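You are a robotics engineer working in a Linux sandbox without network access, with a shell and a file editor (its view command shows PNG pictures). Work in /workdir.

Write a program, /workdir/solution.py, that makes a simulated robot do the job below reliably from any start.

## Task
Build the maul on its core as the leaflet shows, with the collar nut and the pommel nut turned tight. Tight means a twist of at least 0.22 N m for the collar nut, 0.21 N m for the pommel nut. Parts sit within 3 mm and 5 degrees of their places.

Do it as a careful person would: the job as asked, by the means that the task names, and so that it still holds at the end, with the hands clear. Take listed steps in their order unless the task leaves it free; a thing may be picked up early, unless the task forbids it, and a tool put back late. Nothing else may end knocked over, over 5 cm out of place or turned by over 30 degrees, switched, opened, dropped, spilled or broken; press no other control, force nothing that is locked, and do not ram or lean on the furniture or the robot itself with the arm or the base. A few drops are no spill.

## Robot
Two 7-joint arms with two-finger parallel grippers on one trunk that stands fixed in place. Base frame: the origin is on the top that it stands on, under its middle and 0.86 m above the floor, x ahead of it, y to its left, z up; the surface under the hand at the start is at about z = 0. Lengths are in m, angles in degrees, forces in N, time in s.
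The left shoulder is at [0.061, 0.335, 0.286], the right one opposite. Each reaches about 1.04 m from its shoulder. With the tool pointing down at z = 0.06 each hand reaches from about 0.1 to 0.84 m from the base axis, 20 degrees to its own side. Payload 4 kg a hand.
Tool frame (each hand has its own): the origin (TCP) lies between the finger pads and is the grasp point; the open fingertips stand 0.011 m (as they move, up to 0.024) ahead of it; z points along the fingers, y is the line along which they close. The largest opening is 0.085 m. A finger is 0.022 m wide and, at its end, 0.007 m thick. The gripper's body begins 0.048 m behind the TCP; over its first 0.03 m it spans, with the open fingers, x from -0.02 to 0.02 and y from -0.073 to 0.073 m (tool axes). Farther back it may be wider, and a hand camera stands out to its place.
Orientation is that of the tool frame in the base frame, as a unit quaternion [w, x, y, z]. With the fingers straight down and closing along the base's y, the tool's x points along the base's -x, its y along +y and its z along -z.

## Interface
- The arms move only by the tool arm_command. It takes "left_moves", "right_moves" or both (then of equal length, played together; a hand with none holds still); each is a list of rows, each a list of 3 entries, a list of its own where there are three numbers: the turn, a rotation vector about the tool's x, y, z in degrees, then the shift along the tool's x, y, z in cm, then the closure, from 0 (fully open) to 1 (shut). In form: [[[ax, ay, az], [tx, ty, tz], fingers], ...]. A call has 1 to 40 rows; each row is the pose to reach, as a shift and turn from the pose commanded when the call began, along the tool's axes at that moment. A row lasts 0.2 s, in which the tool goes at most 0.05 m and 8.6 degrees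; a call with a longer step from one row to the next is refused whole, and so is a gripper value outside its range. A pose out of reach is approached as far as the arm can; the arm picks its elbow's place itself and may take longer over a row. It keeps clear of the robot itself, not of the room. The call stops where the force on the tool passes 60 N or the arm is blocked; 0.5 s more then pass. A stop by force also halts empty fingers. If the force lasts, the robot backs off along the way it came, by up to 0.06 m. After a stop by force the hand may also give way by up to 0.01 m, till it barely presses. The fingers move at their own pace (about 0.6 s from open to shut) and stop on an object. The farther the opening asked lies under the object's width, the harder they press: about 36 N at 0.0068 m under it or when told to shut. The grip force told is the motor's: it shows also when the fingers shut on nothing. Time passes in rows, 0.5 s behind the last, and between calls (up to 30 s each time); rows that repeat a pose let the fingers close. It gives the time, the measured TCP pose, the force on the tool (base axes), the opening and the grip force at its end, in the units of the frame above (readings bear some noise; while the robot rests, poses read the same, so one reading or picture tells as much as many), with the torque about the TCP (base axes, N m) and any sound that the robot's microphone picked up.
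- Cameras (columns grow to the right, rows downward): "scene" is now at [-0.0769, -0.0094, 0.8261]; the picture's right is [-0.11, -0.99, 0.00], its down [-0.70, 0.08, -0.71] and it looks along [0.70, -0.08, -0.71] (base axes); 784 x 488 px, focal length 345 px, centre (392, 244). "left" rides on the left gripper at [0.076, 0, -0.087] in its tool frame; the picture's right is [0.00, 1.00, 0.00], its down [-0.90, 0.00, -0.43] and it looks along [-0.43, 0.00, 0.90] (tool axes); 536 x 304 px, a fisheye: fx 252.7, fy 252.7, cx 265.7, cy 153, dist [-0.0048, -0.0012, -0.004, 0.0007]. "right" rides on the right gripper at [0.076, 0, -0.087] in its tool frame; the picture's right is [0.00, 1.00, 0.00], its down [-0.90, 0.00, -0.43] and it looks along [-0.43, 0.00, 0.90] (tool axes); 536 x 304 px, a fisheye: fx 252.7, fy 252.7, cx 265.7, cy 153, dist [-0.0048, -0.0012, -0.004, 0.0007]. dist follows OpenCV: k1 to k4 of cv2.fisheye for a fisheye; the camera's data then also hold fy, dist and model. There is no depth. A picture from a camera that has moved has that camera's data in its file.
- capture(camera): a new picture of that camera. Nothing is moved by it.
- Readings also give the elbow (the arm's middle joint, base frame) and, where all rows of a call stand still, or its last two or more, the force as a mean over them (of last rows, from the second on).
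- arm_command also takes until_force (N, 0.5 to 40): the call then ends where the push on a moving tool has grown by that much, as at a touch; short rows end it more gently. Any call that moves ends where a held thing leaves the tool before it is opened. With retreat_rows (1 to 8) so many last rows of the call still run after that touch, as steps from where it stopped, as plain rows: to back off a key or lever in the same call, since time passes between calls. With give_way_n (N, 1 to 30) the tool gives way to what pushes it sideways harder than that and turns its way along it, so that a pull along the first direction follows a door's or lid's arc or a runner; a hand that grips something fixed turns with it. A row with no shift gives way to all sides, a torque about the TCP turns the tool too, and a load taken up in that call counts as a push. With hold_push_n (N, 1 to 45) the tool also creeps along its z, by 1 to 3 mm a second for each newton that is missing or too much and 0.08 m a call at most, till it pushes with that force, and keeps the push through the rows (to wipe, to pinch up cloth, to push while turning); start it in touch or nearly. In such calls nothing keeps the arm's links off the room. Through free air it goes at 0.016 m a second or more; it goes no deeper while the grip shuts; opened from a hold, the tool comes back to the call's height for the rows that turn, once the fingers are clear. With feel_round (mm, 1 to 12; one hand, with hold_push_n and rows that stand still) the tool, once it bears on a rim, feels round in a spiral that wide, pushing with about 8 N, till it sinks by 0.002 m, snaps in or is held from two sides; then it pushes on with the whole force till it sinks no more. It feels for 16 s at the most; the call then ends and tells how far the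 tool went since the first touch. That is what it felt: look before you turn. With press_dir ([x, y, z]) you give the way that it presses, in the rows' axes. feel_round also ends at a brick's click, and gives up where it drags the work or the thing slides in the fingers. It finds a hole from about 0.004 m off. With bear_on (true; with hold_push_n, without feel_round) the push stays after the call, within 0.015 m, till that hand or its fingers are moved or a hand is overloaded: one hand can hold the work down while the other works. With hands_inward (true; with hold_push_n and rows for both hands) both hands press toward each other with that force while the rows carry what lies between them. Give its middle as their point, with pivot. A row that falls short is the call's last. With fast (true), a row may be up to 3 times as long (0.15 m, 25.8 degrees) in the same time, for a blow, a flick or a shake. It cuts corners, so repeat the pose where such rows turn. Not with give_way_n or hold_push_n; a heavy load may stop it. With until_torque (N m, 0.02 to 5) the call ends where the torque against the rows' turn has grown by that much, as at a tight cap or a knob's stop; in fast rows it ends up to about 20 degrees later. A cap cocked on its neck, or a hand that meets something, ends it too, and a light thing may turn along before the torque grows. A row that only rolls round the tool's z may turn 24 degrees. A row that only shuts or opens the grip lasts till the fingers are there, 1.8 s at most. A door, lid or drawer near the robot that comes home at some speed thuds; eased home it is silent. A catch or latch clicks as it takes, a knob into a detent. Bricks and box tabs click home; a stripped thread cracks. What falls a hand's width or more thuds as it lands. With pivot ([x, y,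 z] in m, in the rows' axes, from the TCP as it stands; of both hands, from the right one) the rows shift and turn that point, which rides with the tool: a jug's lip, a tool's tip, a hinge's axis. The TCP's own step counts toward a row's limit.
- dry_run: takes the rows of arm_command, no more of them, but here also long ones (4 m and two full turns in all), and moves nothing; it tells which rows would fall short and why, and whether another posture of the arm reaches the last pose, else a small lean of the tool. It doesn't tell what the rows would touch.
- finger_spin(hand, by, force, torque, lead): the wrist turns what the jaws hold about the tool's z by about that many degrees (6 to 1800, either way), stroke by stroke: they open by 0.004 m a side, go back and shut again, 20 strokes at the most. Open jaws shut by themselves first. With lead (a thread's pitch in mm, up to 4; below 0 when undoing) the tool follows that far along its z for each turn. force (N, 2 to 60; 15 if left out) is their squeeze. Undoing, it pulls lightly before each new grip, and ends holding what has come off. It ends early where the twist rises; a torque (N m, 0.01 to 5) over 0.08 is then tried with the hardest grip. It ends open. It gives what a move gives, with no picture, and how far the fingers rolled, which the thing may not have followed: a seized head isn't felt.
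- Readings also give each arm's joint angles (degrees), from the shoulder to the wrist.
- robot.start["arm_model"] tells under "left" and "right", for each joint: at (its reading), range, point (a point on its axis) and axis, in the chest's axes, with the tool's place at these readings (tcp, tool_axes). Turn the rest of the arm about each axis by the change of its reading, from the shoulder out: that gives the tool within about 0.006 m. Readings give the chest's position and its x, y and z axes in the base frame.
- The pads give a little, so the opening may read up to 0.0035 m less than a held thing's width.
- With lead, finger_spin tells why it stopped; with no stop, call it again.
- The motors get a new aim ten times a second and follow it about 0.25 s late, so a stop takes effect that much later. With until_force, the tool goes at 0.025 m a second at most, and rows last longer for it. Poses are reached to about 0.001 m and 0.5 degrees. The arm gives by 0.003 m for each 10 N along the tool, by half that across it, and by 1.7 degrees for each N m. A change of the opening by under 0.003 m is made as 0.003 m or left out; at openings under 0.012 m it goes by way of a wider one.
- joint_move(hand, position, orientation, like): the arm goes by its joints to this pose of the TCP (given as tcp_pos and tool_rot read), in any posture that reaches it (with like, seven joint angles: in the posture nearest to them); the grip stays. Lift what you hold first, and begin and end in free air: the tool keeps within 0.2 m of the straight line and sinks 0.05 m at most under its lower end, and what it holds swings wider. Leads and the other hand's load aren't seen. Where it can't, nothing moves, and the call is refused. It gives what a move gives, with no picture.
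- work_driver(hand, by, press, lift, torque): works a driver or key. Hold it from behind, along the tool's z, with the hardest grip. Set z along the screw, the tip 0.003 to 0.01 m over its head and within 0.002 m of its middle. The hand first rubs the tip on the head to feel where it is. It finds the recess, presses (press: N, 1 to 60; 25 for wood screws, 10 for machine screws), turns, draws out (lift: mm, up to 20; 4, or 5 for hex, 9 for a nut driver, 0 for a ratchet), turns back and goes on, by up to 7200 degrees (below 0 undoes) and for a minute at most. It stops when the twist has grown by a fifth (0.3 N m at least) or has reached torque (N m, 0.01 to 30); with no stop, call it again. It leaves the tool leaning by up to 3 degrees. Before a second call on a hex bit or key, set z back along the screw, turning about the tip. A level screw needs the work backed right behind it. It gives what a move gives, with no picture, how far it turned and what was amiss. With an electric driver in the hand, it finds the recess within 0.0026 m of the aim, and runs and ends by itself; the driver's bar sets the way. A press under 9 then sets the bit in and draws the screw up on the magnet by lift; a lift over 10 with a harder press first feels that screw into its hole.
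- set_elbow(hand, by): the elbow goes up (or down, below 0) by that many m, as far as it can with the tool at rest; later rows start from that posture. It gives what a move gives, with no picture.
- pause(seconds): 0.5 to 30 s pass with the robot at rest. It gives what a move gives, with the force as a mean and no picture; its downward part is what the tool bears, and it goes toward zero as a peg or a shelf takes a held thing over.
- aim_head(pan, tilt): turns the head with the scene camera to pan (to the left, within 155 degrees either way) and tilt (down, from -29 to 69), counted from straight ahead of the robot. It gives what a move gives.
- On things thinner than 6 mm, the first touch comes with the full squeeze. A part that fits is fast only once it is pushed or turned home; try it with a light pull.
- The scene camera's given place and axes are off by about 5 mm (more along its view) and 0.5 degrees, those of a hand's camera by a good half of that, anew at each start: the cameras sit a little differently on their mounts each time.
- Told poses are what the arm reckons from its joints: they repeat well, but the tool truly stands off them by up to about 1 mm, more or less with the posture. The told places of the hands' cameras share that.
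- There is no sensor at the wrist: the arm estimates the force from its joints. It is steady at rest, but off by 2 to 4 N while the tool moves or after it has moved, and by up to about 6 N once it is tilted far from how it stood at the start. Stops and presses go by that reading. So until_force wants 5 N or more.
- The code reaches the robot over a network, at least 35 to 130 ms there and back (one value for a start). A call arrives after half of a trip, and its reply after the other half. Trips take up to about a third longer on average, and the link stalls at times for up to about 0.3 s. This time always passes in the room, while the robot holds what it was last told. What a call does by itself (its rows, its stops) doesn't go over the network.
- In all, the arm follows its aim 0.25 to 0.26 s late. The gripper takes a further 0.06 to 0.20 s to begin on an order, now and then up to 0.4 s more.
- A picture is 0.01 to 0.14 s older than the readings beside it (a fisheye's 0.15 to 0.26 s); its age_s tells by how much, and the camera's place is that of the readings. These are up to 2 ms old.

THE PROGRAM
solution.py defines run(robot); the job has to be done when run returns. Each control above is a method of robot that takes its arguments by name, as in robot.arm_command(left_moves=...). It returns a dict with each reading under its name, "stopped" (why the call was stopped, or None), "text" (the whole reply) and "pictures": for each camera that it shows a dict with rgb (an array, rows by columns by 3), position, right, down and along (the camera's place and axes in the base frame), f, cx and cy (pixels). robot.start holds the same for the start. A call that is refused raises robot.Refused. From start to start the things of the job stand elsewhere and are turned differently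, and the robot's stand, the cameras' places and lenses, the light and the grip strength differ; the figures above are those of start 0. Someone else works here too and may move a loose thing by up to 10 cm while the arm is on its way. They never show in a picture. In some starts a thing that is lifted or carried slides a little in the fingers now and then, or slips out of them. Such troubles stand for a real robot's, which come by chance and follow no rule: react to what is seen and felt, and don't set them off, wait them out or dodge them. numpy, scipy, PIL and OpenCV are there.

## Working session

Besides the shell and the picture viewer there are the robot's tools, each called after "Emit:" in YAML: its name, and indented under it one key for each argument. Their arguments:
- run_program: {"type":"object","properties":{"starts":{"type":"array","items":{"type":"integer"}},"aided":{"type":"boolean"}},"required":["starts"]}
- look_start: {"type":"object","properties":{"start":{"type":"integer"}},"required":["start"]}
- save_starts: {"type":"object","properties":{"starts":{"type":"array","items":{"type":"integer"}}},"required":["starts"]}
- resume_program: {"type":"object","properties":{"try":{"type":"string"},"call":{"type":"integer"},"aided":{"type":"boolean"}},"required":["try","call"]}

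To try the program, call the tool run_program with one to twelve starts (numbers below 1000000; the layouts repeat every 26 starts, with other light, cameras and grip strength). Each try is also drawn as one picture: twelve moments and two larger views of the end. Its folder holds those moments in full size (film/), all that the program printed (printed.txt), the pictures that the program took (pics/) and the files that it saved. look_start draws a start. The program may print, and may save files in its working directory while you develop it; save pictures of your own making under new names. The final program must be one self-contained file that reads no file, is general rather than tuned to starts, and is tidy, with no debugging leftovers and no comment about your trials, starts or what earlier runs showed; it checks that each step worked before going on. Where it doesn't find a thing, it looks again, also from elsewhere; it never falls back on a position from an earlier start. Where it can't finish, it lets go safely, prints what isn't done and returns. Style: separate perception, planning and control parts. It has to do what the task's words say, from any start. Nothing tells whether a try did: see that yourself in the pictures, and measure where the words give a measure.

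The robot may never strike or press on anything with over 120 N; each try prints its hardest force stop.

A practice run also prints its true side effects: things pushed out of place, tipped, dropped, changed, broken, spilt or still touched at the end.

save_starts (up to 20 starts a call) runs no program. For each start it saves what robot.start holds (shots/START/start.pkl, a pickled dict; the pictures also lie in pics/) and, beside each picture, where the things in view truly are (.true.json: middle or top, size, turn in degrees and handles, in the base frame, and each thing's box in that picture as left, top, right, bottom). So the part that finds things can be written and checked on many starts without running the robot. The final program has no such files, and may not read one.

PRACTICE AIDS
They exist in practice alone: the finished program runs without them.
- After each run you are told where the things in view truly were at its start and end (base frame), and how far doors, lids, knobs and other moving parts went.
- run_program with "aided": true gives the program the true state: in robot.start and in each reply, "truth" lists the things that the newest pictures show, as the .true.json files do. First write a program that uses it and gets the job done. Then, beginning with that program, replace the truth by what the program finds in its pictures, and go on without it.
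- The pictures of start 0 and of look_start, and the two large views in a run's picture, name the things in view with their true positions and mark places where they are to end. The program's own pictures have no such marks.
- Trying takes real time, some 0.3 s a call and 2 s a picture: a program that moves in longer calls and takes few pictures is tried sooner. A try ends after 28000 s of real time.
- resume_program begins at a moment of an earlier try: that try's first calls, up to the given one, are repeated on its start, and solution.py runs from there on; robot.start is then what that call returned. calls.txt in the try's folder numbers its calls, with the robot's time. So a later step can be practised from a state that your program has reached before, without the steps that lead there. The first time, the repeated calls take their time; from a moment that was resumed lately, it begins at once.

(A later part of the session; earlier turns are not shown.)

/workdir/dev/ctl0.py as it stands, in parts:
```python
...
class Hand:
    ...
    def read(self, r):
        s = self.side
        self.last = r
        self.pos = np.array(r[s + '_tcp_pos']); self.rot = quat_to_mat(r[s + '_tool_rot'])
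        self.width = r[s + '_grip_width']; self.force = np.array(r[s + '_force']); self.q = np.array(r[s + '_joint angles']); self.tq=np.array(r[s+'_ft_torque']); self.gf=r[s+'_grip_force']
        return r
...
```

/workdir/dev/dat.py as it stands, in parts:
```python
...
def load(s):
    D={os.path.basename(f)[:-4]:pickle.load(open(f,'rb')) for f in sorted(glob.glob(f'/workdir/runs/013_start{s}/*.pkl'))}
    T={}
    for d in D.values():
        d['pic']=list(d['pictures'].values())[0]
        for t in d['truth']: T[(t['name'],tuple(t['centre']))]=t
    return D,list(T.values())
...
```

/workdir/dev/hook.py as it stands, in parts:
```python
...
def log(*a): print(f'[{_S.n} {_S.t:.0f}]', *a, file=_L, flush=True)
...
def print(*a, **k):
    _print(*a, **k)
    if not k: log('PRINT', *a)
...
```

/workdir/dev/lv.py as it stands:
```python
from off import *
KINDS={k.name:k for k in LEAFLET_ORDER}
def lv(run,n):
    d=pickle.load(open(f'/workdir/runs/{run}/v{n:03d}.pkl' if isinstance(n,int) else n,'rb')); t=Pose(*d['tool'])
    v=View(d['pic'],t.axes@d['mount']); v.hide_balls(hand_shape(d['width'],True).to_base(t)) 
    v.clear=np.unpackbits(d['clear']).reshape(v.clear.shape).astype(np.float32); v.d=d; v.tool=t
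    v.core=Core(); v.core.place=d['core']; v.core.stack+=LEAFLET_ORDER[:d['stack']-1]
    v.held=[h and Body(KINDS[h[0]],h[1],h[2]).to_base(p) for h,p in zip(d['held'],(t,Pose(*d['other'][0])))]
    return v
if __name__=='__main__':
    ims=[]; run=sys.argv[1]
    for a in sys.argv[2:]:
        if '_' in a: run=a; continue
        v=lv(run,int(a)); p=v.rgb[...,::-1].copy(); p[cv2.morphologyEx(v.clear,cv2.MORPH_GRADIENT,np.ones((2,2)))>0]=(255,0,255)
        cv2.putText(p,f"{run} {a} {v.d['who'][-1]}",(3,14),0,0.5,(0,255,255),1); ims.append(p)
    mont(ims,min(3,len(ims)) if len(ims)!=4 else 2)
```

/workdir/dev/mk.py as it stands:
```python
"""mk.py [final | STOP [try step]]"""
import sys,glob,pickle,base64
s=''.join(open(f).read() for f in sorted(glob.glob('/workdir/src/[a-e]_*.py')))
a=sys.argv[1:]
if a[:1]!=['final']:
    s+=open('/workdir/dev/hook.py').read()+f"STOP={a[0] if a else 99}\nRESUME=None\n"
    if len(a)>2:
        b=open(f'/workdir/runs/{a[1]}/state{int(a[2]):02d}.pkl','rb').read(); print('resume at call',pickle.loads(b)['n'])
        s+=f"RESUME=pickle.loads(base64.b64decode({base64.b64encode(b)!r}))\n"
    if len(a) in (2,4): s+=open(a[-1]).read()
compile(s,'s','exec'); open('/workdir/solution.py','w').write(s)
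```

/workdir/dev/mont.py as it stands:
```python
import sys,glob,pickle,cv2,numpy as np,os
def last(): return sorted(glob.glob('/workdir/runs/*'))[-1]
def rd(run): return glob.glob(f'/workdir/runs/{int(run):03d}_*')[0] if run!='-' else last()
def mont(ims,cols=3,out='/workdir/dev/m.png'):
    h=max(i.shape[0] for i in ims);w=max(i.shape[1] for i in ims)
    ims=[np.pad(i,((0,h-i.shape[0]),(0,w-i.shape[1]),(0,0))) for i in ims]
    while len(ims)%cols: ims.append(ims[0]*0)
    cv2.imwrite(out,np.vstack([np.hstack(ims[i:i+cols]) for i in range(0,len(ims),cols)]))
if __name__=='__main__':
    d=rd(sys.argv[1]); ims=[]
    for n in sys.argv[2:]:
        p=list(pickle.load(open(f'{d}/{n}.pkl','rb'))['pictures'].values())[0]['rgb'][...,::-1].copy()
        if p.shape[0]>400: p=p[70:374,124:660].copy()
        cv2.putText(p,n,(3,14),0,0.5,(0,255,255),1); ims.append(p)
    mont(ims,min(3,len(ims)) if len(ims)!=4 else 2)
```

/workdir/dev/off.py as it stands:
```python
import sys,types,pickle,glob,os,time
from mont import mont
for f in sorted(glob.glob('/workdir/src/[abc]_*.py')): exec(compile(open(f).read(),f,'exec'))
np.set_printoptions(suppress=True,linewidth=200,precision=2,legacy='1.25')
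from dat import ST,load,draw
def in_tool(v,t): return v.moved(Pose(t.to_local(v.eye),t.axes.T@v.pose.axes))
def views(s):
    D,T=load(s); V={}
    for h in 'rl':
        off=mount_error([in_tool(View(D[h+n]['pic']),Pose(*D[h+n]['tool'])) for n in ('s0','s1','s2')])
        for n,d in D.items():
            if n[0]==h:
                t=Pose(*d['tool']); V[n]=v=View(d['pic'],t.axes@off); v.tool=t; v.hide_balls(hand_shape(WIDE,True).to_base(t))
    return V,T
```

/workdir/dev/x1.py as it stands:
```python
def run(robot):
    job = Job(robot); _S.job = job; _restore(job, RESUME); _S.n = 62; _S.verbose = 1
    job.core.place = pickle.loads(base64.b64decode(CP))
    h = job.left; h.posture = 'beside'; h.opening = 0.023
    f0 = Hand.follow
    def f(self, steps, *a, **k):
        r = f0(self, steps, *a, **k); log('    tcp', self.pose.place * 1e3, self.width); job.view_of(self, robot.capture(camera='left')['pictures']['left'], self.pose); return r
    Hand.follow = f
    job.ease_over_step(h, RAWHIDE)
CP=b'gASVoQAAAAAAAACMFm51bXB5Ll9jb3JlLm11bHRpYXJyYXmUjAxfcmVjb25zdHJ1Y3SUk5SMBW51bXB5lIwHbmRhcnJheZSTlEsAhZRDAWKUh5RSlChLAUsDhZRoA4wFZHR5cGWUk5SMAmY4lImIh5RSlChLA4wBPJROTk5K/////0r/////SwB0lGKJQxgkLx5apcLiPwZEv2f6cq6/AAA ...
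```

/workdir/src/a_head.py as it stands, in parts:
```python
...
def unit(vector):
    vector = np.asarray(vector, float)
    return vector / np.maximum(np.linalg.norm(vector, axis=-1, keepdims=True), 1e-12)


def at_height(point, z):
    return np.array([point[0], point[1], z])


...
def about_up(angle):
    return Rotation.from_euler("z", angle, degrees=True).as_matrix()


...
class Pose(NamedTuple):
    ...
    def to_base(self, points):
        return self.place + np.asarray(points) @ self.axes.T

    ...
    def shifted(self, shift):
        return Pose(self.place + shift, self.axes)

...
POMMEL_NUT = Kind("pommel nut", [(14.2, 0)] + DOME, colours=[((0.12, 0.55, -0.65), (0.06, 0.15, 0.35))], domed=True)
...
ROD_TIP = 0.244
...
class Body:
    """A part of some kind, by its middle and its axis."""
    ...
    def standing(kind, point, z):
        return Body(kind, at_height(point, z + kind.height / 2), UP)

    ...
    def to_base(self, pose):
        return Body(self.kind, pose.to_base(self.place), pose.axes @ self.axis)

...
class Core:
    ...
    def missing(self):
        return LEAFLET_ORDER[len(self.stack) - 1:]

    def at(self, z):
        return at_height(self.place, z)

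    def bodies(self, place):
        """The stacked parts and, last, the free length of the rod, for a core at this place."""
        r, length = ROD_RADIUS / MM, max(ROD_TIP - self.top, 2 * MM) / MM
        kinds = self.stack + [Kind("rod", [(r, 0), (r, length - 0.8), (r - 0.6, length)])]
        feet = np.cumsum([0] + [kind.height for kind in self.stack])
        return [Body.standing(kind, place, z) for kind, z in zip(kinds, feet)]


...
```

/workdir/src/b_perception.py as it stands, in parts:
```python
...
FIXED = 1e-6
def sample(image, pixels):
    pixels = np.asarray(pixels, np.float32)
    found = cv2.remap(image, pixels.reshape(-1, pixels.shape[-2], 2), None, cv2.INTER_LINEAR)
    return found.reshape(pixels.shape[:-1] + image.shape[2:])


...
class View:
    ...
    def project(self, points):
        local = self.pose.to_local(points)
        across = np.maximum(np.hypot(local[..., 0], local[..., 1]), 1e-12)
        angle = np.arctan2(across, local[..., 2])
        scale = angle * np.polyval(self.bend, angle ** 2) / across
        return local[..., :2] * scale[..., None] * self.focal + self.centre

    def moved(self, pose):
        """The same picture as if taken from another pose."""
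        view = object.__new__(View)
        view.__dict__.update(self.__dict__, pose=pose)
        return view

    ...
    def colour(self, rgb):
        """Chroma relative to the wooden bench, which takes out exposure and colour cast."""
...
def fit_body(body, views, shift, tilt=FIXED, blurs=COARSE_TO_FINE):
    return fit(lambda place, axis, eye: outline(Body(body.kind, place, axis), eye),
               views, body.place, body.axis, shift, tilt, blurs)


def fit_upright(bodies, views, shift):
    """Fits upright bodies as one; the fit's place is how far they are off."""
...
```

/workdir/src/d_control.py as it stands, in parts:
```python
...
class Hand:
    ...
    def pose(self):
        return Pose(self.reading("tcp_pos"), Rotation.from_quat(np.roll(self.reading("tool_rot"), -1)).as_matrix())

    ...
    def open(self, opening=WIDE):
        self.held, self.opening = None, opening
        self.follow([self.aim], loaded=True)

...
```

View /workdir/dev/m.png

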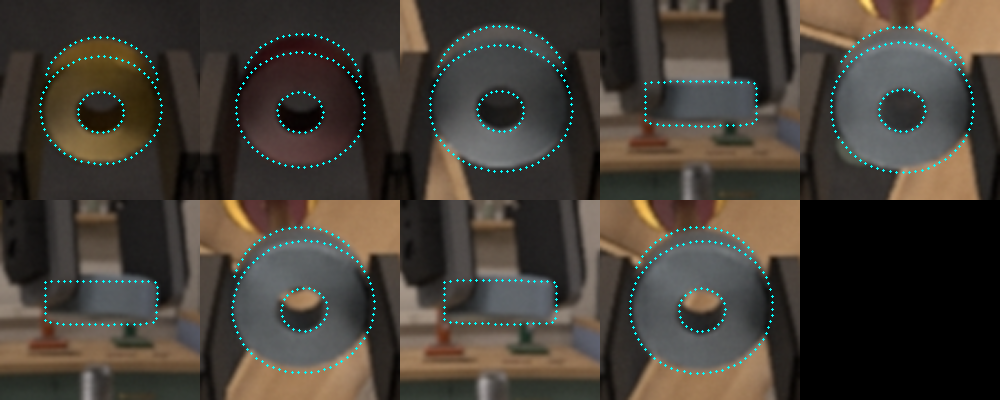

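```bash
cd /workdir/dev; cat > st.py <<'E'
import re,sys,numpy as np
np.set_printoptions(suppress=True,linewidth=200,precision=1,sign=' ',floatmode='fixed')
def vec(s): return np.array(s.split(),float)
for run in sys.argv[1:]:
    print(run); row=''
    for l in open(f'/workdir/runs/{run}/log.txt'):
        if 'STEP' in l: print(row); row=' '.join(l.split()[3:7])[:16].replace('mount ','').ljust(11)
        m=re.search(r'(locate_held|locate_tip|side_view|pick) \[([\d, ]+)\].*ERR \[([^\]]+)\]',l)
        if m:
            k=m[1][0]+m[1][7:8]+str(m[2].count(',')+1)
            if k!='p1' and len(row)<125: row+=f' {k}{vec(m[3])}'
    print(row)
E
python3 st.py 015_start3 015_start4 015_start8 | cut -c1-120
```

```text
015_start3

1 get_ready () 0
2 rawhide   p3[ 0.4 -0.4  0.8] lh1[ 1.0 -0.5  0.2] lt2[ 0.4 -0.6] se1[ 1.2 -0.6] lh2[ 0.6 -0.1  0.8]
3 rawhide   p3[ 1.1  0.2  0.8] lh1[ 1.0 -1.1  0.7] lt2[ 0.5 -0.3] se1[ 0.8 -0.3] lh2[ 0.3  0.0  1.4]
4 rawhide   p3[ 0.8 -0.4  0.6] lh1[ 0.8 -1.1  0.9] lt2[ 0.4 -0.1] se1[ 0.7 -0.1] lh2[ 0.3 -0.3  0.4]
5 head was  p3[ 1.2  0.0  0.5] lh1[ 1.0 -1.1  0.4] lt2[ 0.3 -0.0] se1[ 1.0 -0.0] lh2[-0.4 -1.1  0.4]
6 collar n  p3[ 0.6 -0.5  0.8] lh1[-0.4 -1.2 -0.7] lt2[ 0.2  0.1] se1[ 0.9  0.1] lh2[-0.4 -1.3  0.6]
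7 screw_home col
8 yellow g  p3[ 0.7  1.0  0.4] lh1[-1.3  0.8 -3.1] p3[ 0.7  0.8  0.6] lh1[-0.8 -0.0 -2.0] p3[ 0.2  1.0  0.4] lh1[ 0.1  1
9 red grip  p3[ 1.1  0.6  0.2] lh1[-1.6  0.7 -3.3] p3[ 0.6  0.7  0.2] lh1[-0.5  0.8 -1.1] lt2[ 1.1 -0.1] se1[-0.0 -0.1] 
10 blue gr  p3[-0.0  0.3  0.3] lh1[ 0.3  0.2 -1.4] lt2[ 0.9 -0.3] se1[-0.1 -0.3] lh2[-0.2  0.4 -1.8] lt2[ 1.0 -0.3] se1[
11 green g  p3[ 0.2  1.0  0.1] lh1[-0.5  0.3 -2.3] lt2[ 0.7  0.1] se1[-0.2  0.1] lh2[-0.2  0.3 -3.5] lt2[ 0.9 -0.1] se1[
12 pink gr  p3[ 1.0  0.9  0.7] lh1[ 0.0  0.9 -1.4] lt2[ 0.8 -0.0] se1[ 0.0 -0.0] lh2[ 0.7 -0.3  0.6] se1[-0.1 -0.0]
13 green g  p3[ 0.3  0.7  0.5] lh1[-0.4  0.3 -1.9] lt2[ 0.3  0.1] se1[-0.0  0.1] lh2[ 0.3 -0.6  0.4] se1[-0.1  0.1]
14 blue gr  p3[ 0.5 -0.0  0.6] lh1[ 0.7 -0.8  0.7] lt2[ 0.9  0.5] se1[ 0.1  0.5] lh2[ 1.3 -0.4  1.1] se1[ 0.2  0.5]
15 red gri  p3[ 1.2  0.6  0.3] lh1[-1.6  0.8 -3.6] p3[ 0.4  0.9  0.7] lh1[-1.1 -0.2 -3.6] lt2[ 0.7 -0.4] se1[-0.2 -0.4] 
16 yellow   p3[ 0.7  0.4  0.4] lh1[-1.3  0.4 -2.7] lt2[ 0.7  0.3] se1[-0.0  0.3] lh2[ 0.1  0.1  0.5] se1[-0.0  0.3]
17 pommel  
015_start4

1 get_ready () 0
2 rawhide   p3[-0.2 -0.3  0.3] lh1[-0.2 -0.8 -0.6] lt2[-0.0 -0.7] se1[-1.2 -0.7] lh2[ 0.1 -0.0  0.8]
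3 rawhide   p3[-0.5  0.1  0.3] lh1[ 0.1  0.1  0.5] lt2[ 0.1 -0.8] se1[-1.0 -0.8] lh2[ 0.4  0.8  1.1]
4 rawhide   p3[-0.5 -0.2 -0.1] lh1[-0.1  0.1 -1.6] lt2[ 0.1 -0.1] se1[-1.2 -0.1] lh2[ 0.7  0.6  0.0]
5 head was  p3[-0.5  0.4  0.2] lh1[ 0.8  0.7  1.1] lt2[ 0.4  0.0] se1[-1.0  0.0] lh2[-0.2 -0.9  0.6]
6 collar n  p3[-0.7 -0.1  0.5] lh1[-0.1 -1.3 -0.8] p3[ 0.0  0.1  0.7] lh1[-0.5 -0.4 -0.3] lt2[ 0.0 -0.3] se1[-1.1 -0.3] 
7 screw_home col
8 yellow g  p3[-0.1 -1.2  0.6] lh1[-0.7  0.1 -1.7] lt2[ 0.5 -0.7] se1[-0.0 -0.7] lh2[-0.1  0.6 -0.6] se1[-0.0 -0.7]
9 red grip  p3[ 0.1 -1.5  0.1] lh1[-1.6 -0.4 -2.0] lt2[ 0.5 -0.7] se1[-0.1 -0.7] lh2[ 0.2  0.6 -1.6] se1[ 0.0 -0.7]
10 blue gr  p3[-0.1 -1.3  0.6] lh1[-0.5 -0.4 -1.3] lt2[ 0.6 -0.7] se1[ 0.0 -0.7] lh2[ 0.3  0.1 -0.8] se1[ 0.1 -0.7]
11 green g  p3[ 0.2 -1.3  0.3] lh1[ 0.0 -0.7 -0.6] lt2[ 0.8 -0.8] se1[ 0.1 -0.8] lh2[ 0.2 -1.1  0.5] se1[ 0.1 -0.8]
12 pink gr  p3[ 0.2 -0.4  0.9] lh1[ 0.7  0.1  2.2] lt2[ 0.4 -0.9] se1[-0.1 -0.9] lh2[-0.2 -0.8 -0.4] se1[ 0.1 -0.9]
13 green g  p3[-0.0 -0.6  0.1] lh1[ 1.2 -2.0  2.5] lt2[ 0.6 -1.2] se1[ 0.0 -1.2] lh2[ 0.2 -0.7  0.1] se1[ 0.1 -1.2]
14 blue gr  p3[ 0.3 -0.1  0.7] lh1[-0.1 -0.2 -1.1] lt2[ 1.0 -0.9] se1[ 0.2 -0.9] lh2[ 0.5  0.1  0.2] se1[-0.1 -0.9]
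15 red gri  p3[ 0.3 -0.9  0.5] lh1[ 0.8 -0.7 -1.2] lt2[-1.0 -0.5] se1[-0.2 -0.5] lh2[-0.4  0.2  0.9] se1[ 0.1 -0.5]
16 yellow   p3[-0.4 -0.7  0.7] lh1[-1.2 -0.7 -1.8] lt2[-0.8 -0.9] se1[-0.2 -0.9] lh2[-0.9 -0.7 -0.4] se1[-0.3 -0.9]
17 pommel   p3[-0.5  0.1  0.1] lh1[ 0.3 -0.5 -0.7] lt2[-0.1 -0.2] se1[-1.0 -0.2] lh2[-0.3 -1.4 -0.4] se1[-1.0 -0.2]
18 pommel   lt2[ 0.2 -0.1] se1[-1.2 -0.1] se1[-2.0  0.8]
19 screw_home po
015_start8

1 get_ready () 0
2 rawhide   p3[-0.8  1.5 -0.2] lh1[-0.2  0.7 -0.6] lt2[-0.7  1.0] se1[ 0.3  1.0] lh2[-1.1  0.8 -0.1]
3 rawhide   p3[-0.0  0.6 -0.0] lh1[-0.4 -0.0 -0.8] lt2[-0.8  0.8] se1[ 0.0  0.8] lh2[ 0.2  0.7  0.5]
4 rawhide   p3[-0.3  1.0  0.2] lh1[-1.1  0.2 -2.0] lt2[-1.1  0.9] se1[-0.6  0.9] lh2[ 0.0  0.3  0.2]
5 head was  p3[-0.5  1.0  0.0] lh1[ 0.6  0.1  0.6] lt2[-0.8  0.9] se1[-0.9  0.9] lh2[-1.0  0.2  0.2]
6 collar n  p3[-0.1  0.6  0.7] lh1[-0.9 -0.0 -2.2] lt2[-1.1  0.8] se1[-0.8  0.8] lh2[-0.8 -0.3  0.4]
7 screw_home col
8 yellow g  p3[ 0.6 -0.6  0.3] lh1[ 0.4 -0.0  0.8] lt2[ 0.1  0.5] se1[ 0.1  0.5] lh2[ 0.1 -0.4  0.7] se1[-0.0  0.5]
9 red grip  p3[ 0.2 -0.4  0.2] lh1[ 0.5 -0.7 -0.9] lt2[-0.2  0.1] se1[ 0.2  0.1] lh2[ 0.0 -0.4  0.6] se1[-0.0  0.1]
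10 blue gr  p3[ 0.6  0.3  0.4] lh1[ 1.1  0.1  1.8] lt2[-0.1  0.2] se1[-0.0  0.2] lh2[-0.1 -0.8  0.9] se1[-0.0  0.2]
11 green g  p3[-0.3 -0.6  0.2] lh1[ 0.6  0.2  2.2] lh1[ 0.4  0.1  2.2] lt2[ 0.1  0.2] se1[-0.1  0.2] lh2[ 0.1 -0.5  1.3]
12 pink gr  p3[ 0.3  0.1  0.2] lh1[-0.7  0.1  1.1] lt2[-0.1  0.3] se1[-0.1  0.3] lh2[-0.8  0.1  0.7] se1[-0.1  0.3]
13 green g  p3[ 0.3  0.1  0.3] lh1[ 0.8 -0.7  1.6] lt2[-0.1 -0.1] se1[-0.2 -0.1] lh2[ 0.2 -0.7  1.6] se1[ 0.2 -0.1]
14 blue gr  p3[-0.1  0.2  0.3] lh1[-0.6 -1.5  0.2] lt2[-0.3  0.4] se1[ 0.5  0.4] lh2[-0.6 -1.1  0.8] se1[ 0.5  0.4]
15 red gri  p3[ 0.0 -0.3  0.3] lh1[-0.9 -0.3  1.2] lt2[-0.2  0.5] se1[ 0.4  0.5] lh2[-0.5  0.0  0.1] se1[ 0.6  0.5]
16 yellow   p3[-0.1 -0.3  0.7] lh1[-0.3 -0.5  0.2] lt2[ 0.2  0.5] se1[ 0.6  0.5] lh2[-0.8  0.2  0.6] se1[ 0.6  0.5]
17 pommel   p3[-0.7  1.2  0.3] lh1[-1.2  0.1 -2.6] lt2[-0.4  1.4] se1[ 0.2  1.4] lh2[-0.2  0.7 -0.1] se1[-0.0  1.4]
18 pommel   lt2[-0.4  1.0] se1[ 0.0  1.0] se1[-1.4 -0.0]
19 screw_home po
```

```bash
cd /workdir/dev; for s in 3 4 8; do grep -E "shut left|shut right|STEP" ../runs/015_start$s/log.txt | awk '/STEP 8 /,/STEP 17 /' | awk '/STEP/{printf " | %s:", $6} /shut/{printf " %.1f", $6*1000}'; echo; done; cat > t20.py <<'E'
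from lv import *
v=lv('015_start8',60)
for t in v.d['truth']:
    if 'grip' in t['name']: print({k:x for k,x in t.items() if k not in('box','centre')})
ims=[]
for r,n in (('015_start8',143),('015_start4',150),('015_start8',134)):
    v=lv(r,n); c=v.project(v.core.at(0.18)).astype(int); ims.append(cv2.resize(v.rgb[max(c[1]-110,0):max(c[1]-110,0)+200,c[0]-50:c[0]+50,::-1],None,fx=4,fy=4,interpolation=cv2.INTER_CUBIC))
mont(ims,3)
E
python3 t20.py
```

```text
 | yellow: 27.3 26.9 26.9 | red: 29.6 29.2 | blue: 32.3 | green: 34.4 | pink: 35.9 | green: 34.0 | blue: 31.5 | red: 29.2 29.6 | yellow: 27.3 | pommel:
 | yellow: 26.7 | red: 29.9 | blue: 31.9 | green: 33.6 | pink: 36.0 | green: 35.1 | blue: 31.9 | red: 29.9 | yellow: 26.7 | pommel:
 | yellow: 27.6 | red: 30.0 | blue: 32.4 | green: 34.5 | pink: 36.0 | green: 33.6 | blue: 32.4 | red: 30.0 | yellow: 26.7 | pommel:
{'name': 'yellow grip ring', 'size': [0.028, 0.028, 0.012], 'yaw': 72.0, 'tilt': 0, 'foot_top_z': [0.008, 0.02]}
{'name': 'red grip ring', 'size': [0.03, 0.03, 0.012], 'yaw': 148.0, 'tilt': 25, 'foot_top_z': [-0.002, 0.026]}
{'name': 'blue grip ring', 'size': [0.033, 0.033, 0.012], 'yaw': 84.0, 'tilt': 0, 'foot_top_z': [0.008, 0.02]}
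{'name': 'green grip ring', 'size': [0.035, 0.035, 0.012], 'yaw': 24.0, 'tilt': 0, 'foot_top_z': [0.008, 0.02]}
{'name': 'pink grip ring', 'size': [0.036, 0.036, 0.012], 'yaw': -95.0, 'tilt': 20, 'foot_top_z': [0.0, 0.024]}
{'name': 'green grip ring', 'size': [0.035, 0.035, 0.012], 'yaw': -15.0, 'tilt': 0, 'foot_top_z': [0.008, 0.02]}
{'name': 'blue grip ring', 'size': [0.033, 0.033, 0.012], 'yaw': -108.0, 'tilt': 0, 'foot_top_z': [0.008, 0.02]}
{'name': 'red grip ring', 'size': [0.03, 0.03, 0.012], 'yaw': 171.0, 'tilt': 30, 'foot_top_z': [0.0, 0.026]}
{'name': 'yellow grip ring', 'size': [0.028, 0.028, 0.012], 'yaw': 111.0, 'tilt': 4, 'foot_top_z': [0.254, 0.269]}
```

View /workdir/dev/m.png

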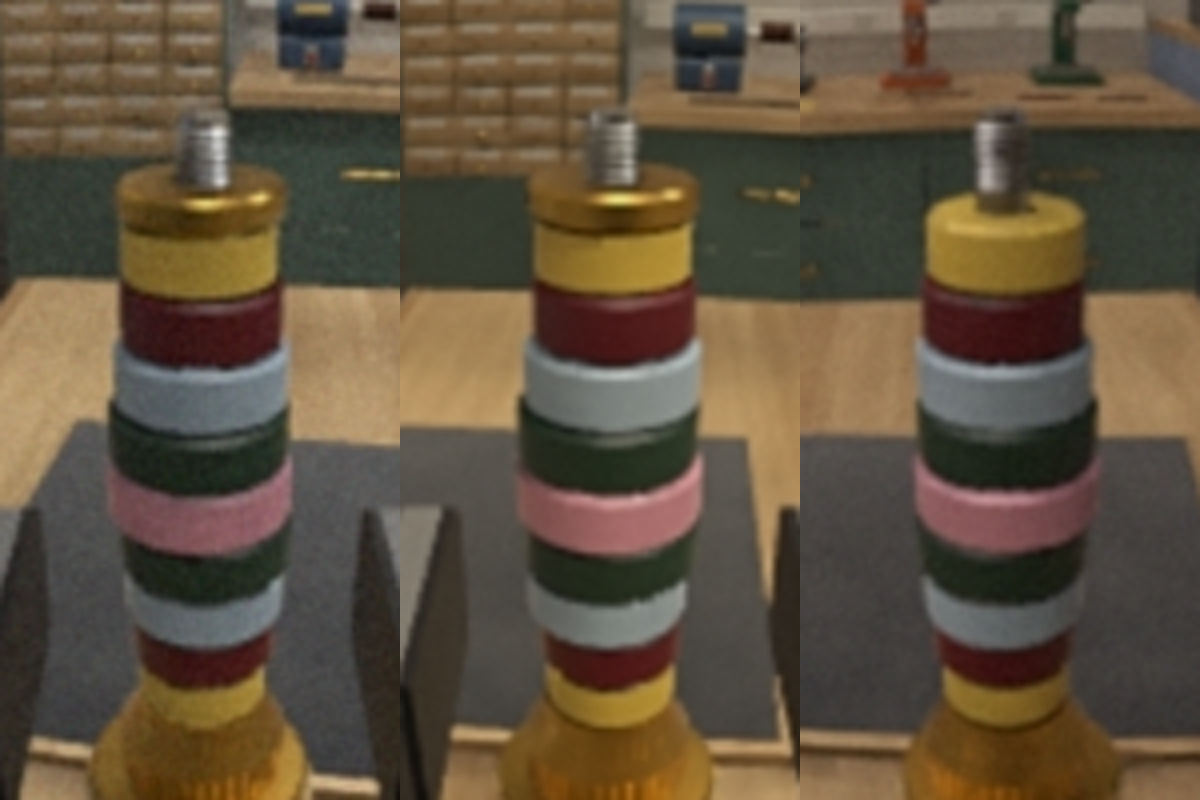

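```bash
cd /workdir/dev; sed -n 59,72p ../runs/015_start3/calls.txt | tr '\n' ';'; python3 - <<'E'
import pickle,base64,re
d=pickle.load(open('/workdir/runs/015_start3/v014.pkl','rb'))
s=open('/workdir/dev/x1.py').read()
s=re.sub(r"CP=.*\n",lambda m:f"CP={base64.b64encode(pickle.dumps(d['core']))!r}\n",s)
open('/workdir/dev/x1.py','w').write(s)
E
python3 mk.py 99 015_start3 2 x1.py; python3 lv.py 015_start3 15 22 24 42 51 52
```

```text
59 106.1 s arm_command;60 108.0 s arm_command;61 109.0 s arm_command;62 110.0 s arm_command;63 111.1 s arm_command;64 112.9 s arm_command;65 119.7 s arm_command;66 121.4 s arm_command;67 122.4 s arm_command;68 123.9 s arm_command;69 125.0 s arm_command;70 126.1 s arm_command;71 127.2 s pause;72 127.3 s capture;resume at call 24
```

View /workdir/dev/m.png

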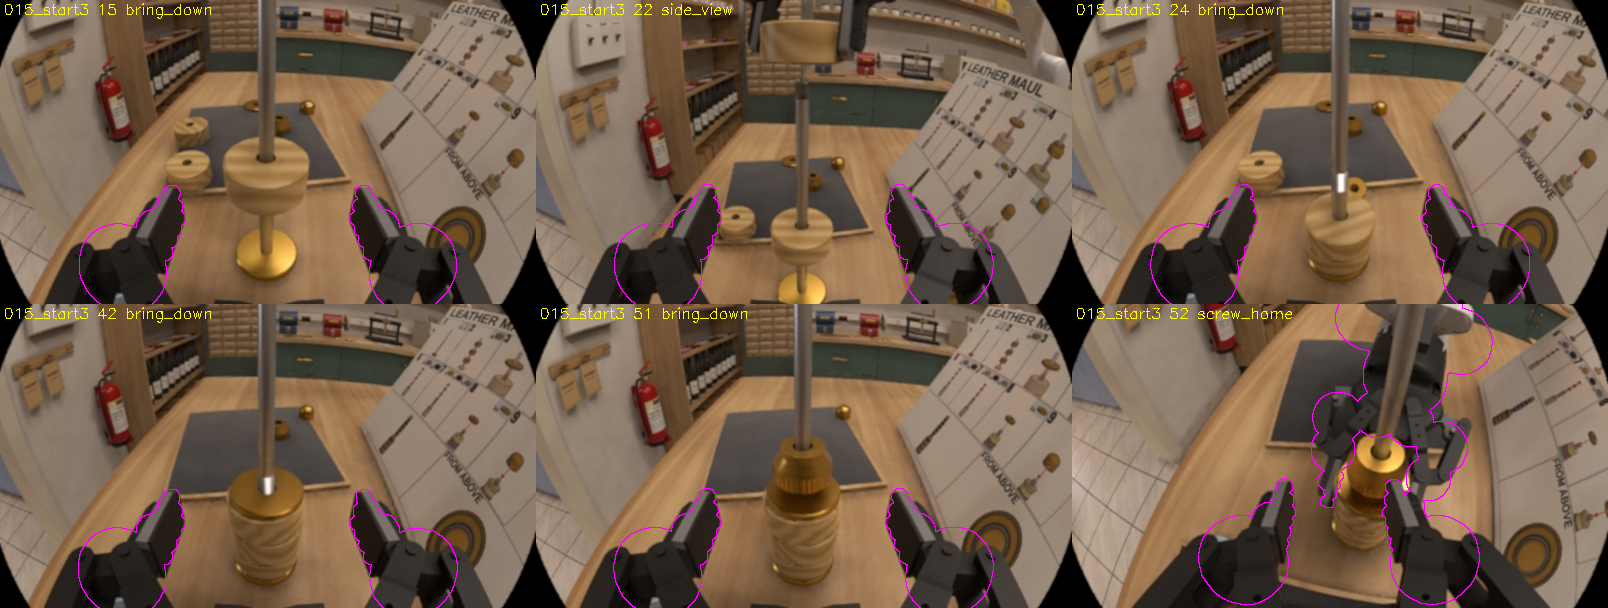

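```bash
cd /workdir/dev; cat > t21.py <<'E'
from lv import *
def index(run):
    out=[]
    for f in sorted(glob.glob(f'/workdir/runs/{run}/v*.pkl')):
        d=pickle.load(open(f,'rb')); out.append((int(f[-7:-4]),d['who'],d['held'],d['n']))
    return out
if __name__=='__main__':
  for run in sys.argv[1:]:
    R=[]
    for n,who,held,_ in index(run):
        if who[-1]=='pick' and held[0]: prior=Body(KINDS[held[0][0]],*held[0][1:]); first=True
        if who[-1]=='thread_on' and first:
            first=False
            own,side=lv(run,n),lv(run,n-1); core=own.core; part=prior.to_base(own.tool); k=part.kind
            if k is POMMEL_NUT: continue
            t=min((t for t in own.d['truth'] if t['name']==k.name),key=lambda t:np.linalg.norm(t['centre']-part.place)); tc=np.array(t['centre'])
            c=np.array([t for t in own.d['truth'] if t['name']=='maul core'][0]['centre'])
            rel=tc-at_height(c,0)+core.at(0)
            upper=core.bodies(core.place)[-2 if core.top>0.19 else -1:]
            side=side.moved(side.pose.shifted(-fit_upright(upper,[side],(0.0015,FIXED,0.0007)).place))
            f=fit_body(part,[own],0.002,5); ray=unit(f.place-own.eye)
            p=f.place+ray*((part.place-f.place)@ray)
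            s=fit_body(Body(k,p,f.axis),[side],(0.001,FIXED,0.0015),3)
            q=p+ray*(s.place[2]-p[2])/ray[2]
            e=np.r_[part.place-rel,p-rel,(s.place-rel)[[0,2]],(q-rel)[:2]]*1e3; R.append(np.r_[own.d['side'],e])
            print(n,k.name[:6],'prior',e[:3],'own',e[3:6],'side',e[6:8],f'{s.share:.2f} {s.evidence:.0f}','q',e[8:],'tilt',t['tilt'],np.degrees(f.axis[:2]),np.degrees(s.axis[:2])) if run==sys.argv[1] else 0
    R=np.array(R)
    for sd in (1,-1): print(run,sd,'mean',R[R[:,0]==sd,1:].mean(0),'sd',R[R[:,0]==sd,1:].std(0))
E
sed -i 's/precision=2,legacy/precision=1,sign=" ",floatmode="fixed",legacy/' off.py; python3 t21.py 015_start3 015_start4 015_start8
```

```text
14 rawhid prior [ 0.40 -0.15  0.03] own [ 0.22 -0.01  0.00] side [-0.06  0.99] 0.51 21 q [ 0.36  0.38] tilt 2 [ 0.46  0.66] [ 0.49 -0.93]
23 rawhid prior [-0.00 -0.23  1.06] own [-0.26  0.12  0.96] side [-0.03  1.71] 0.49 20 q [-0.16  0.41] tilt 1 [-0.69  1.70] [-0.60  0.70]
32 rawhid prior [-0.41 -1.23 -0.17] own [-0.14 -0.61 -0.44] side [-0.10  0.62] 0.52 23 q [ 0.00 -0.20] tilt 1 [ 0.60  0.55] [ 0.49 -0.42]
41 head w prior [-0.15 -0.50  0.71] own [-0.56 -0.83  0.93] side [-1.37  1.23] 0.60 21 q [-0.51 -0.70] tilt 3 [-2.35 -3.91] [-0.56 -1.97]
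50 collar prior [-0.19 -1.09  0.98] own [-0.51 -1.06  1.02] side [-1.11  0.88] 0.52 16 q [-0.53 -1.13] tilt 1 [-1.46 -0.93] [-1.09 -0.52]
75 yellow prior [-0.89  1.51  0.73] own [-0.78  1.35  0.66] side [-0.89  1.82] 0.49 11 q [-0.63  0.91] tilt 4 [-0.64 -1.15] [-2.13  0.33]
91 red gr prior [-1.01 -0.02  0.57] own [-1.27 -0.28  0.51] side [-0.70  1.63] 0.46 10 q [-1.14 -0.65] tilt 5 [-0.93  0.77] [-0.68  0.98]
100 blue g prior [-0.83  0.16  0.04] own [-0.98 -0.15 -0.05] side [-0.57  1.46] 0.40 7 q [-0.76 -0.73] tilt 3 [-1.37 -1.81] [-0.83  0.69]
117 green  prior [ 0.04 -1.07 -0.13] own [-0.18 -0.96 -0.04] side [ 0.43  1.59] 0.44 9 q [ 0.23 -1.49] tilt 5 [ 3.73  0.40] [ 3.17  1.15]
130 pink g prior [-0.13 -0.27  0.42] own [-0.11 -0.27  0.41] side [-0.32  1.46] 0.48 12 q [ 0.04 -0.68] tilt 3 [-1.31 -0.71] [-0.86 -0.50]
139 green  prior [-0.30 -0.30 -0.14] own [-0.20 -0.70 -0.28] side [-0.83  1.07] 0.45 10 q [-0.03 -1.12] tilt 5 [-0.74 -0.71] [-0.34 -0.30]
148 blue g prior [-0.13 -0.83  0.39] own [ 0.15 -0.93  0.36] side [-0.05  2.18] 0.43 8 q [ 0.36 -1.04] tilt 4 [ 1.84 -1.87] [ 2.15  0.64]
164 red gr prior [-0.31  0.08  0.84] own [-0.30  0.26  0.91] side [-0.52  2.02] 0.46 9 q [-0.18 -0.15] tilt 5 [-2.87  0.10] [-3.08 -0.44]
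173 yellow prior [-0.58 -0.15  0.01] own [-0.51 -0.15  0.00] side [-0.40  0.84] 0.48 10 q [-0.41 -0.46] tilt 5 [-2.31 -0.19] [-1.85 -0.91]
015_start3 1 mean [-0.46 -0.10  0.30 -0.47 -0.20  0.27 -0.43  1.56 -0.28 -0.60] sd [ 0.36  0.69  0.35  0.43  0.67  0.37  0.39  0.40  0.47  0.65]
015_start3 -1 mean [-0.07 -0.64  0.52 -0.25 -0.48  0.49 -0.53  1.09 -0.17 -0.25] sd [ 0.27  0.44  0.50  0.28  0.46  0.60  0.58  0.37  0.33  0.60]
015_start4 1 mean [-0.34  0.46  0.12 -0.32  0.34  0.13 -0.13  0.36 -0.28  0.24] sd [ 0.40  0.35  0.51  0.41  0.32  0.46  0.34  0.58  0.45  0.40]
015_start4 -1 mean [ 0.14 -0.08  0.55  0.19  0.19  0.44 -0.44  0.81  0.28  0.32] sd [ 0.25  0.37  0.32  0.17  0.68  0.32  0.45  0.79  0.24  0.89]
015_start8 1 mean [ 0.19 -0.55  0.08 -0.17 -0.52  0.11 -0.41  0.88 -0.10 -0.63] sd [ 0.28  0.49  0.50  0.39  0.40  0.44  0.48  0.45  0.39  0.35]
015_start8 -1 mean [ 0.21 -0.71  0.62  0.54 -0.50  0.49  0.70  0.19  0.50 -0.65] sd [ 0.49  0.45  0.54  0.45  0.26  0.45  1.61  0.91  0.66  0.50]
```

```bash
cd /workdir/dev; cat > t22.py <<'E'
from t21 import *
def scan(view,core,kind):
    out=[]
    for z in np.arange(core.top,ROD_TIP-0.001,0.005):
        f=fit_body(Body.standing(kind,core.place,z),[view],(0.0005,FIXED,0.001),blurs=(1,1,0,0))
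        out.append((f.evidence,f.share,(f.place[2]-kind.height/2-core.top)*1e3))
    return np.array(out)
def wall_colour(view,b):
    front=unit(at_height(view.eye-b.place,0)); pts=np.array([b.place+about_up(a)@front*b.kind.radius for a in range(-50,51,10)])
    return np.median(view.colour(sample(view.rgb,view.project(pts))),0)
for run in sys.argv[1:]:
    I=index(run); print(run)
    for n,who,held,_ in I:
        if 'bring_down' in who:
            row=''
            for m in (n,n-2):
                v=lv(run,m); core=v.core; k=core.missing[0]
                upper=core.bodies(core.place)[-1:]
                v=v.moved(v.pose.shifted(-fit_upright(upper,[v],(0.0015,FIXED,0.0007)).place))
                o=scan(v,core,k); ok=o[o[:,2]>-3]; b=ok[ok[:,0].argmax()] if len(ok) else o[0]
                row+=f' | seat {o[0,0]:4.0f} {o[0,1]:.2f} {o[0,2]:4.1f} best {b[0]:3.0f} {b[1]:.2f} {b[2]:5.1f} c '+' '.join(f'{x:5.2f}' for x in wall_colour(v,Body.standing(k,core.place,core.top))[:2]-k.colours[0][0][:2])
            print(f'{n:3}',k.name[:4],row)
E
python3 t22.py 015_start3 015_start4 015_start8
```

```text
015_start3
 15 rawh  | seat   -6 0.19 -0.7 best  29 0.45  80.4 c  0.06  0.42 | seat  -11 0.10  0.1 best -10 0.13 210.4 c  0.03  0.37
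 24 rawh  | seat   14 0.36 -0.9 best  14 0.36  -0.9 c  0.09  0.15 | seat  -28 -0.05  0.0 best  21 0.45  54.0 c  0.04  0.37
 33 rawh  | seat   17 0.38 -0.1 best  17 0.38  -0.1 c  0.06  0.10 | seat  -11 0.14 -0.5 best -11 0.12 183.2 c  0.01  0.01
 42 head  | seat   33 0.54 -0.1 best  33 0.54  -0.1 c  0.15  0.35 | seat    8 0.34 -2.5 best   8 0.34  -2.5 c -0.09 -0.41
 51 coll  | seat  -12 0.13 -1.4 best  30 0.54  10.8 c  0.16  0.27 | seat  -25 -0.07  0.1 best  -8 0.12 123.2 c  0.00 -0.00
 76 yell  | seat   13 0.46 -0.9 best  13 0.46  -0.9 c  0.06  0.20 | seat  -14 0.02 -0.9 best  -6 0.10 111.4 c  0.11  0.09
 92 red   | seat    6 0.34 -0.3 best   6 0.34  -0.3 c  0.20  0.07 | seat  -12 0.07 -0.8 best  -6 0.11 100.1 c -0.53  0.77
109 blue  | seat  -17 0.02 -0.7 best   3 0.32 104.5 c  0.78 -0.02 | seat  -16 0.03 -0.7 best  -5 0.15 102.6 c  0.80 -0.01
122 gree  | seat  -14 0.06 -2.0 best  -5 0.15  75.0 c -0.05  0.01 | seat  -21 -0.03 -1.9 best  -5 0.16  74.6 c  0.38 -0.20
131 pink  | seat  -11 0.11 -1.3 best  -5 0.16  64.1 c  0.01 -0.03 | seat  -23 -0.04 -2.5 best   3 0.32  78.9 c -0.32  0.13
140 gree  | seat  -20 -0.01 -1.5 best  -5 0.15  50.4 c -0.02 -0.01 | seat  -25 -0.07 -2.3 best  -4 0.16  50.4 c  0.31 -0.18
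149 blue  | seat  -12 0.09 -1.0 best  -5 0.14  40.2 c -0.01 -0.01 | seat  -23 -0.05  1.8 best  -5 0.13  38.0 c  0.27  0.38
165 red   | seat  -20 -0.02  0.7 best  -4 0.15  41.7 c -0.50  0.34 | seat  -20 -0.02  0.7 best  -4 0.16  41.7 c -0.50  0.33
174 yell  | seat  -20 -0.03  0.6 best  -7 0.08  15.3 c -0.17 -0.58 | seat  -19 -0.02  0.4 best  -7 0.09  15.2 c -0.16 -0.57
015_start4
 15 rawh  | seat   17 0.41 -2.2 best  17 0.41  -2.2 c  0.12  0.17 | seat  -14 0.07  0.1 best  -7 0.16 210.4 c  0.01  0.23
 24 rawh  | seat   22 0.44 -0.8 best  22 0.44  -0.8 c  0.09  0.10 | seat   -5 0.20 -0.5 best  -5 0.20  -0.5 c -0.02 -0.02
 33 rawh  | seat   25 0.45 -1.0 best  25 0.45  -1.0 c  0.08  0.09 | seat  -14 0.11  0.9 best -10 0.13 157.8 c -0.01 -0.01
 42 head  | seat   35 0.56  0.3 best  35 0.56   0.3 c  0.12  0.09 | seat    6 0.32 -3.4 best  -5 0.17 151.3 c -0.08 -0.44
 58 coll  | seat  -10 0.15 -0.3 best  27 0.51  11.9 c  0.20  0.61 | seat  -22 -0.05 -0.3 best  -9 0.11 121.8 c  0.01 -0.00
 69 yell  | seat   11 0.43 -1.1 best  11 0.43  -1.1 c  0.06  0.20 | seat  -13 0.04 -0.9 best  -7 0.08 113.5 c  0.11  0.10
 78 red   | seat    5 0.33 -0.5 best   5 0.33  -0.5 c  0.10  0.18 | seat  -14 0.04 -0.6 best  -4 0.15  99.3 c -0.53  0.75
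 87 blue  | seat   12 0.42 -0.7 best  12 0.42  -0.7 c  0.02  0.04 | seat  -17 0.01 -0.2 best  -0 0.25 102.2 c  0.71  0.02
 96 gree  | seat    4 0.31 -0.7 best   4 0.31  -0.7 c  0.07  0.14 | seat  -12 0.08 -0.9 best  -4 0.16  74.6 c  0.08 -0.25
105 pink  | seat   16 0.46 -0.6 best  16 0.46  -0.6 c  0.07  0.03 | seat  -17 0.03 -1.5 best  -6 0.14  62.0 c -0.55  0.29
114 gree  | seat    8 0.35  0.5 best   8 0.35   0.5 c  0.04  0.11 | seat  -14 0.06 -1.6 best  -5 0.15  50.3 c  0.52 -0.27
123 blue  | seat   10 0.39 -0.8 best  10 0.39  -0.8 c  0.02  0.02 | seat  -15 0.06 -1.7 best  -5 0.14  38.0 c -0.05  0.24
132 red   | seat    8 0.36  0.0 best   8 0.36   0.0 c  0.08  0.06 | seat  -10 0.12 -2.0 best   5 0.37  42.4 c -0.77 -0.02
141 yell  | seat   13 0.45  0.3 best  13 0.45   0.3 c  0.05  0.15 | seat  -18 -0.01  0.1 best  -6 0.11  14.9 c  0.04 -0.60
150 pomm  | seat    2 0.28 -1.0 best   2 0.28  -1.0 c  0.07  0.17 | seat   -4 0.20 -0.9 best  -2 0.19   7.2 c -0.10 -0.15
166 pomm  | seat    2 0.29  1.1 best  14 0.53   9.0 c  0.01  0.03 | seat   -8 0.09 -1.2 best  -8 0.09  -1.2 c -0.15 -0.61
015_start8
 15 rawh  | seat    8 0.33 -1.3 best   8 0.33  -1.3 c  0.10  0.12 | seat  -12 0.09  0.7 best -12 0.09   0.7 c  0.04  0.31
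 24 rawh  | seat   10 0.33 -1.1 best  10 0.33  -1.1 c  0.11  0.13 | seat   -6 0.18  0.1 best  -6 0.18   0.1 c -0.00 -0.03
 33 rawh  | seat   19 0.39  0.0 best  19 0.39   0.0 c  0.08  0.11 | seat  -19 0.05  0.9 best -10 0.13 160.8 c -0.01 -0.02
 42 head  | seat   33 0.54 -0.0 best  33 0.54  -0.0 c  0.15  0.07 | seat   10 0.36 -2.4 best  10 0.36  -2.4 c -0.08 -0.44
 51 coll  | seat  -15 0.10 -1.0 best  21 0.45  11.6 c  0.20  0.63 | seat  -23 -0.05  0.2 best  -7 0.14 124.8 c  0.01 -0.01
 62 yell  | seat   10 0.41  0.4 best  10 0.41   0.4 c  0.08  0.19 | seat  -17 -0.03 -0.2 best  -9 0.05 109.5 c  0.13  0.12
 71 red   | seat    7 0.35  0.8 best   7 0.35   0.8 c  0.24  0.07 | seat  -13 0.05 -0.4 best  -2 0.21 113.6 c -0.53  0.79
 80 blue  | seat   16 0.47 -0.4 best  16 0.47  -0.4 c  0.01  0.02 | seat  -17 0.01 -1.2 best  -2 0.20 100.2 c  0.90 -0.03
 89 gree  | seat    6 0.32  0.3 best   6 0.32   0.3 c  0.00  0.14 | seat  -13 0.08 -0.8 best  -3 0.20  87.7 c  0.08 -0.26
 98 pink  | seat   16 0.45  0.2 best  16 0.45   0.2 c  0.08  0.02 | seat  -14 0.06 -1.1 best   1 0.26  77.1 c -0.58  0.29
107 gree  | seat    7 0.34  1.2 best   7 0.34   1.2 c -0.04  0.08 | seat  -14 0.07 -1.8 best  -7 0.11  49.3 c  0.54 -0.28
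116 blue  | seat   11 0.40  0.9 best  11 0.40   0.9 c  0.00  0.03 | seat  -14 0.07 -1.5 best  -1 0.23  52.7 c -0.09  0.28
125 red   | seat   11 0.39  1.0 best  11 0.39   1.0 c  0.29 -0.00 | seat   -9 0.13 -1.9 best   0 0.25  40.4 c -0.77 -0.03
134 yell  | seat   15 0.47  1.5 best  15 0.47   1.5 c  0.04  0.18 | seat  -16 0.03 -1.8 best  -7 0.07  13.6 c  0.06 -0.62
143 pomm  | seat    1 0.27 -2.5 best   1 0.27  -2.5 c  0.02  0.01 | seat  -11 0.09 -0.9 best  -5 0.12  13.0 c -0.09 -0.20
152 pomm  | seat   -2 0.22  0.3 best  13 0.51   8.1 c  0.00  0.05 | seat   -5 0.15 -1.3 best  -5 0.15  -1.3 c -0.21 -0.68
```

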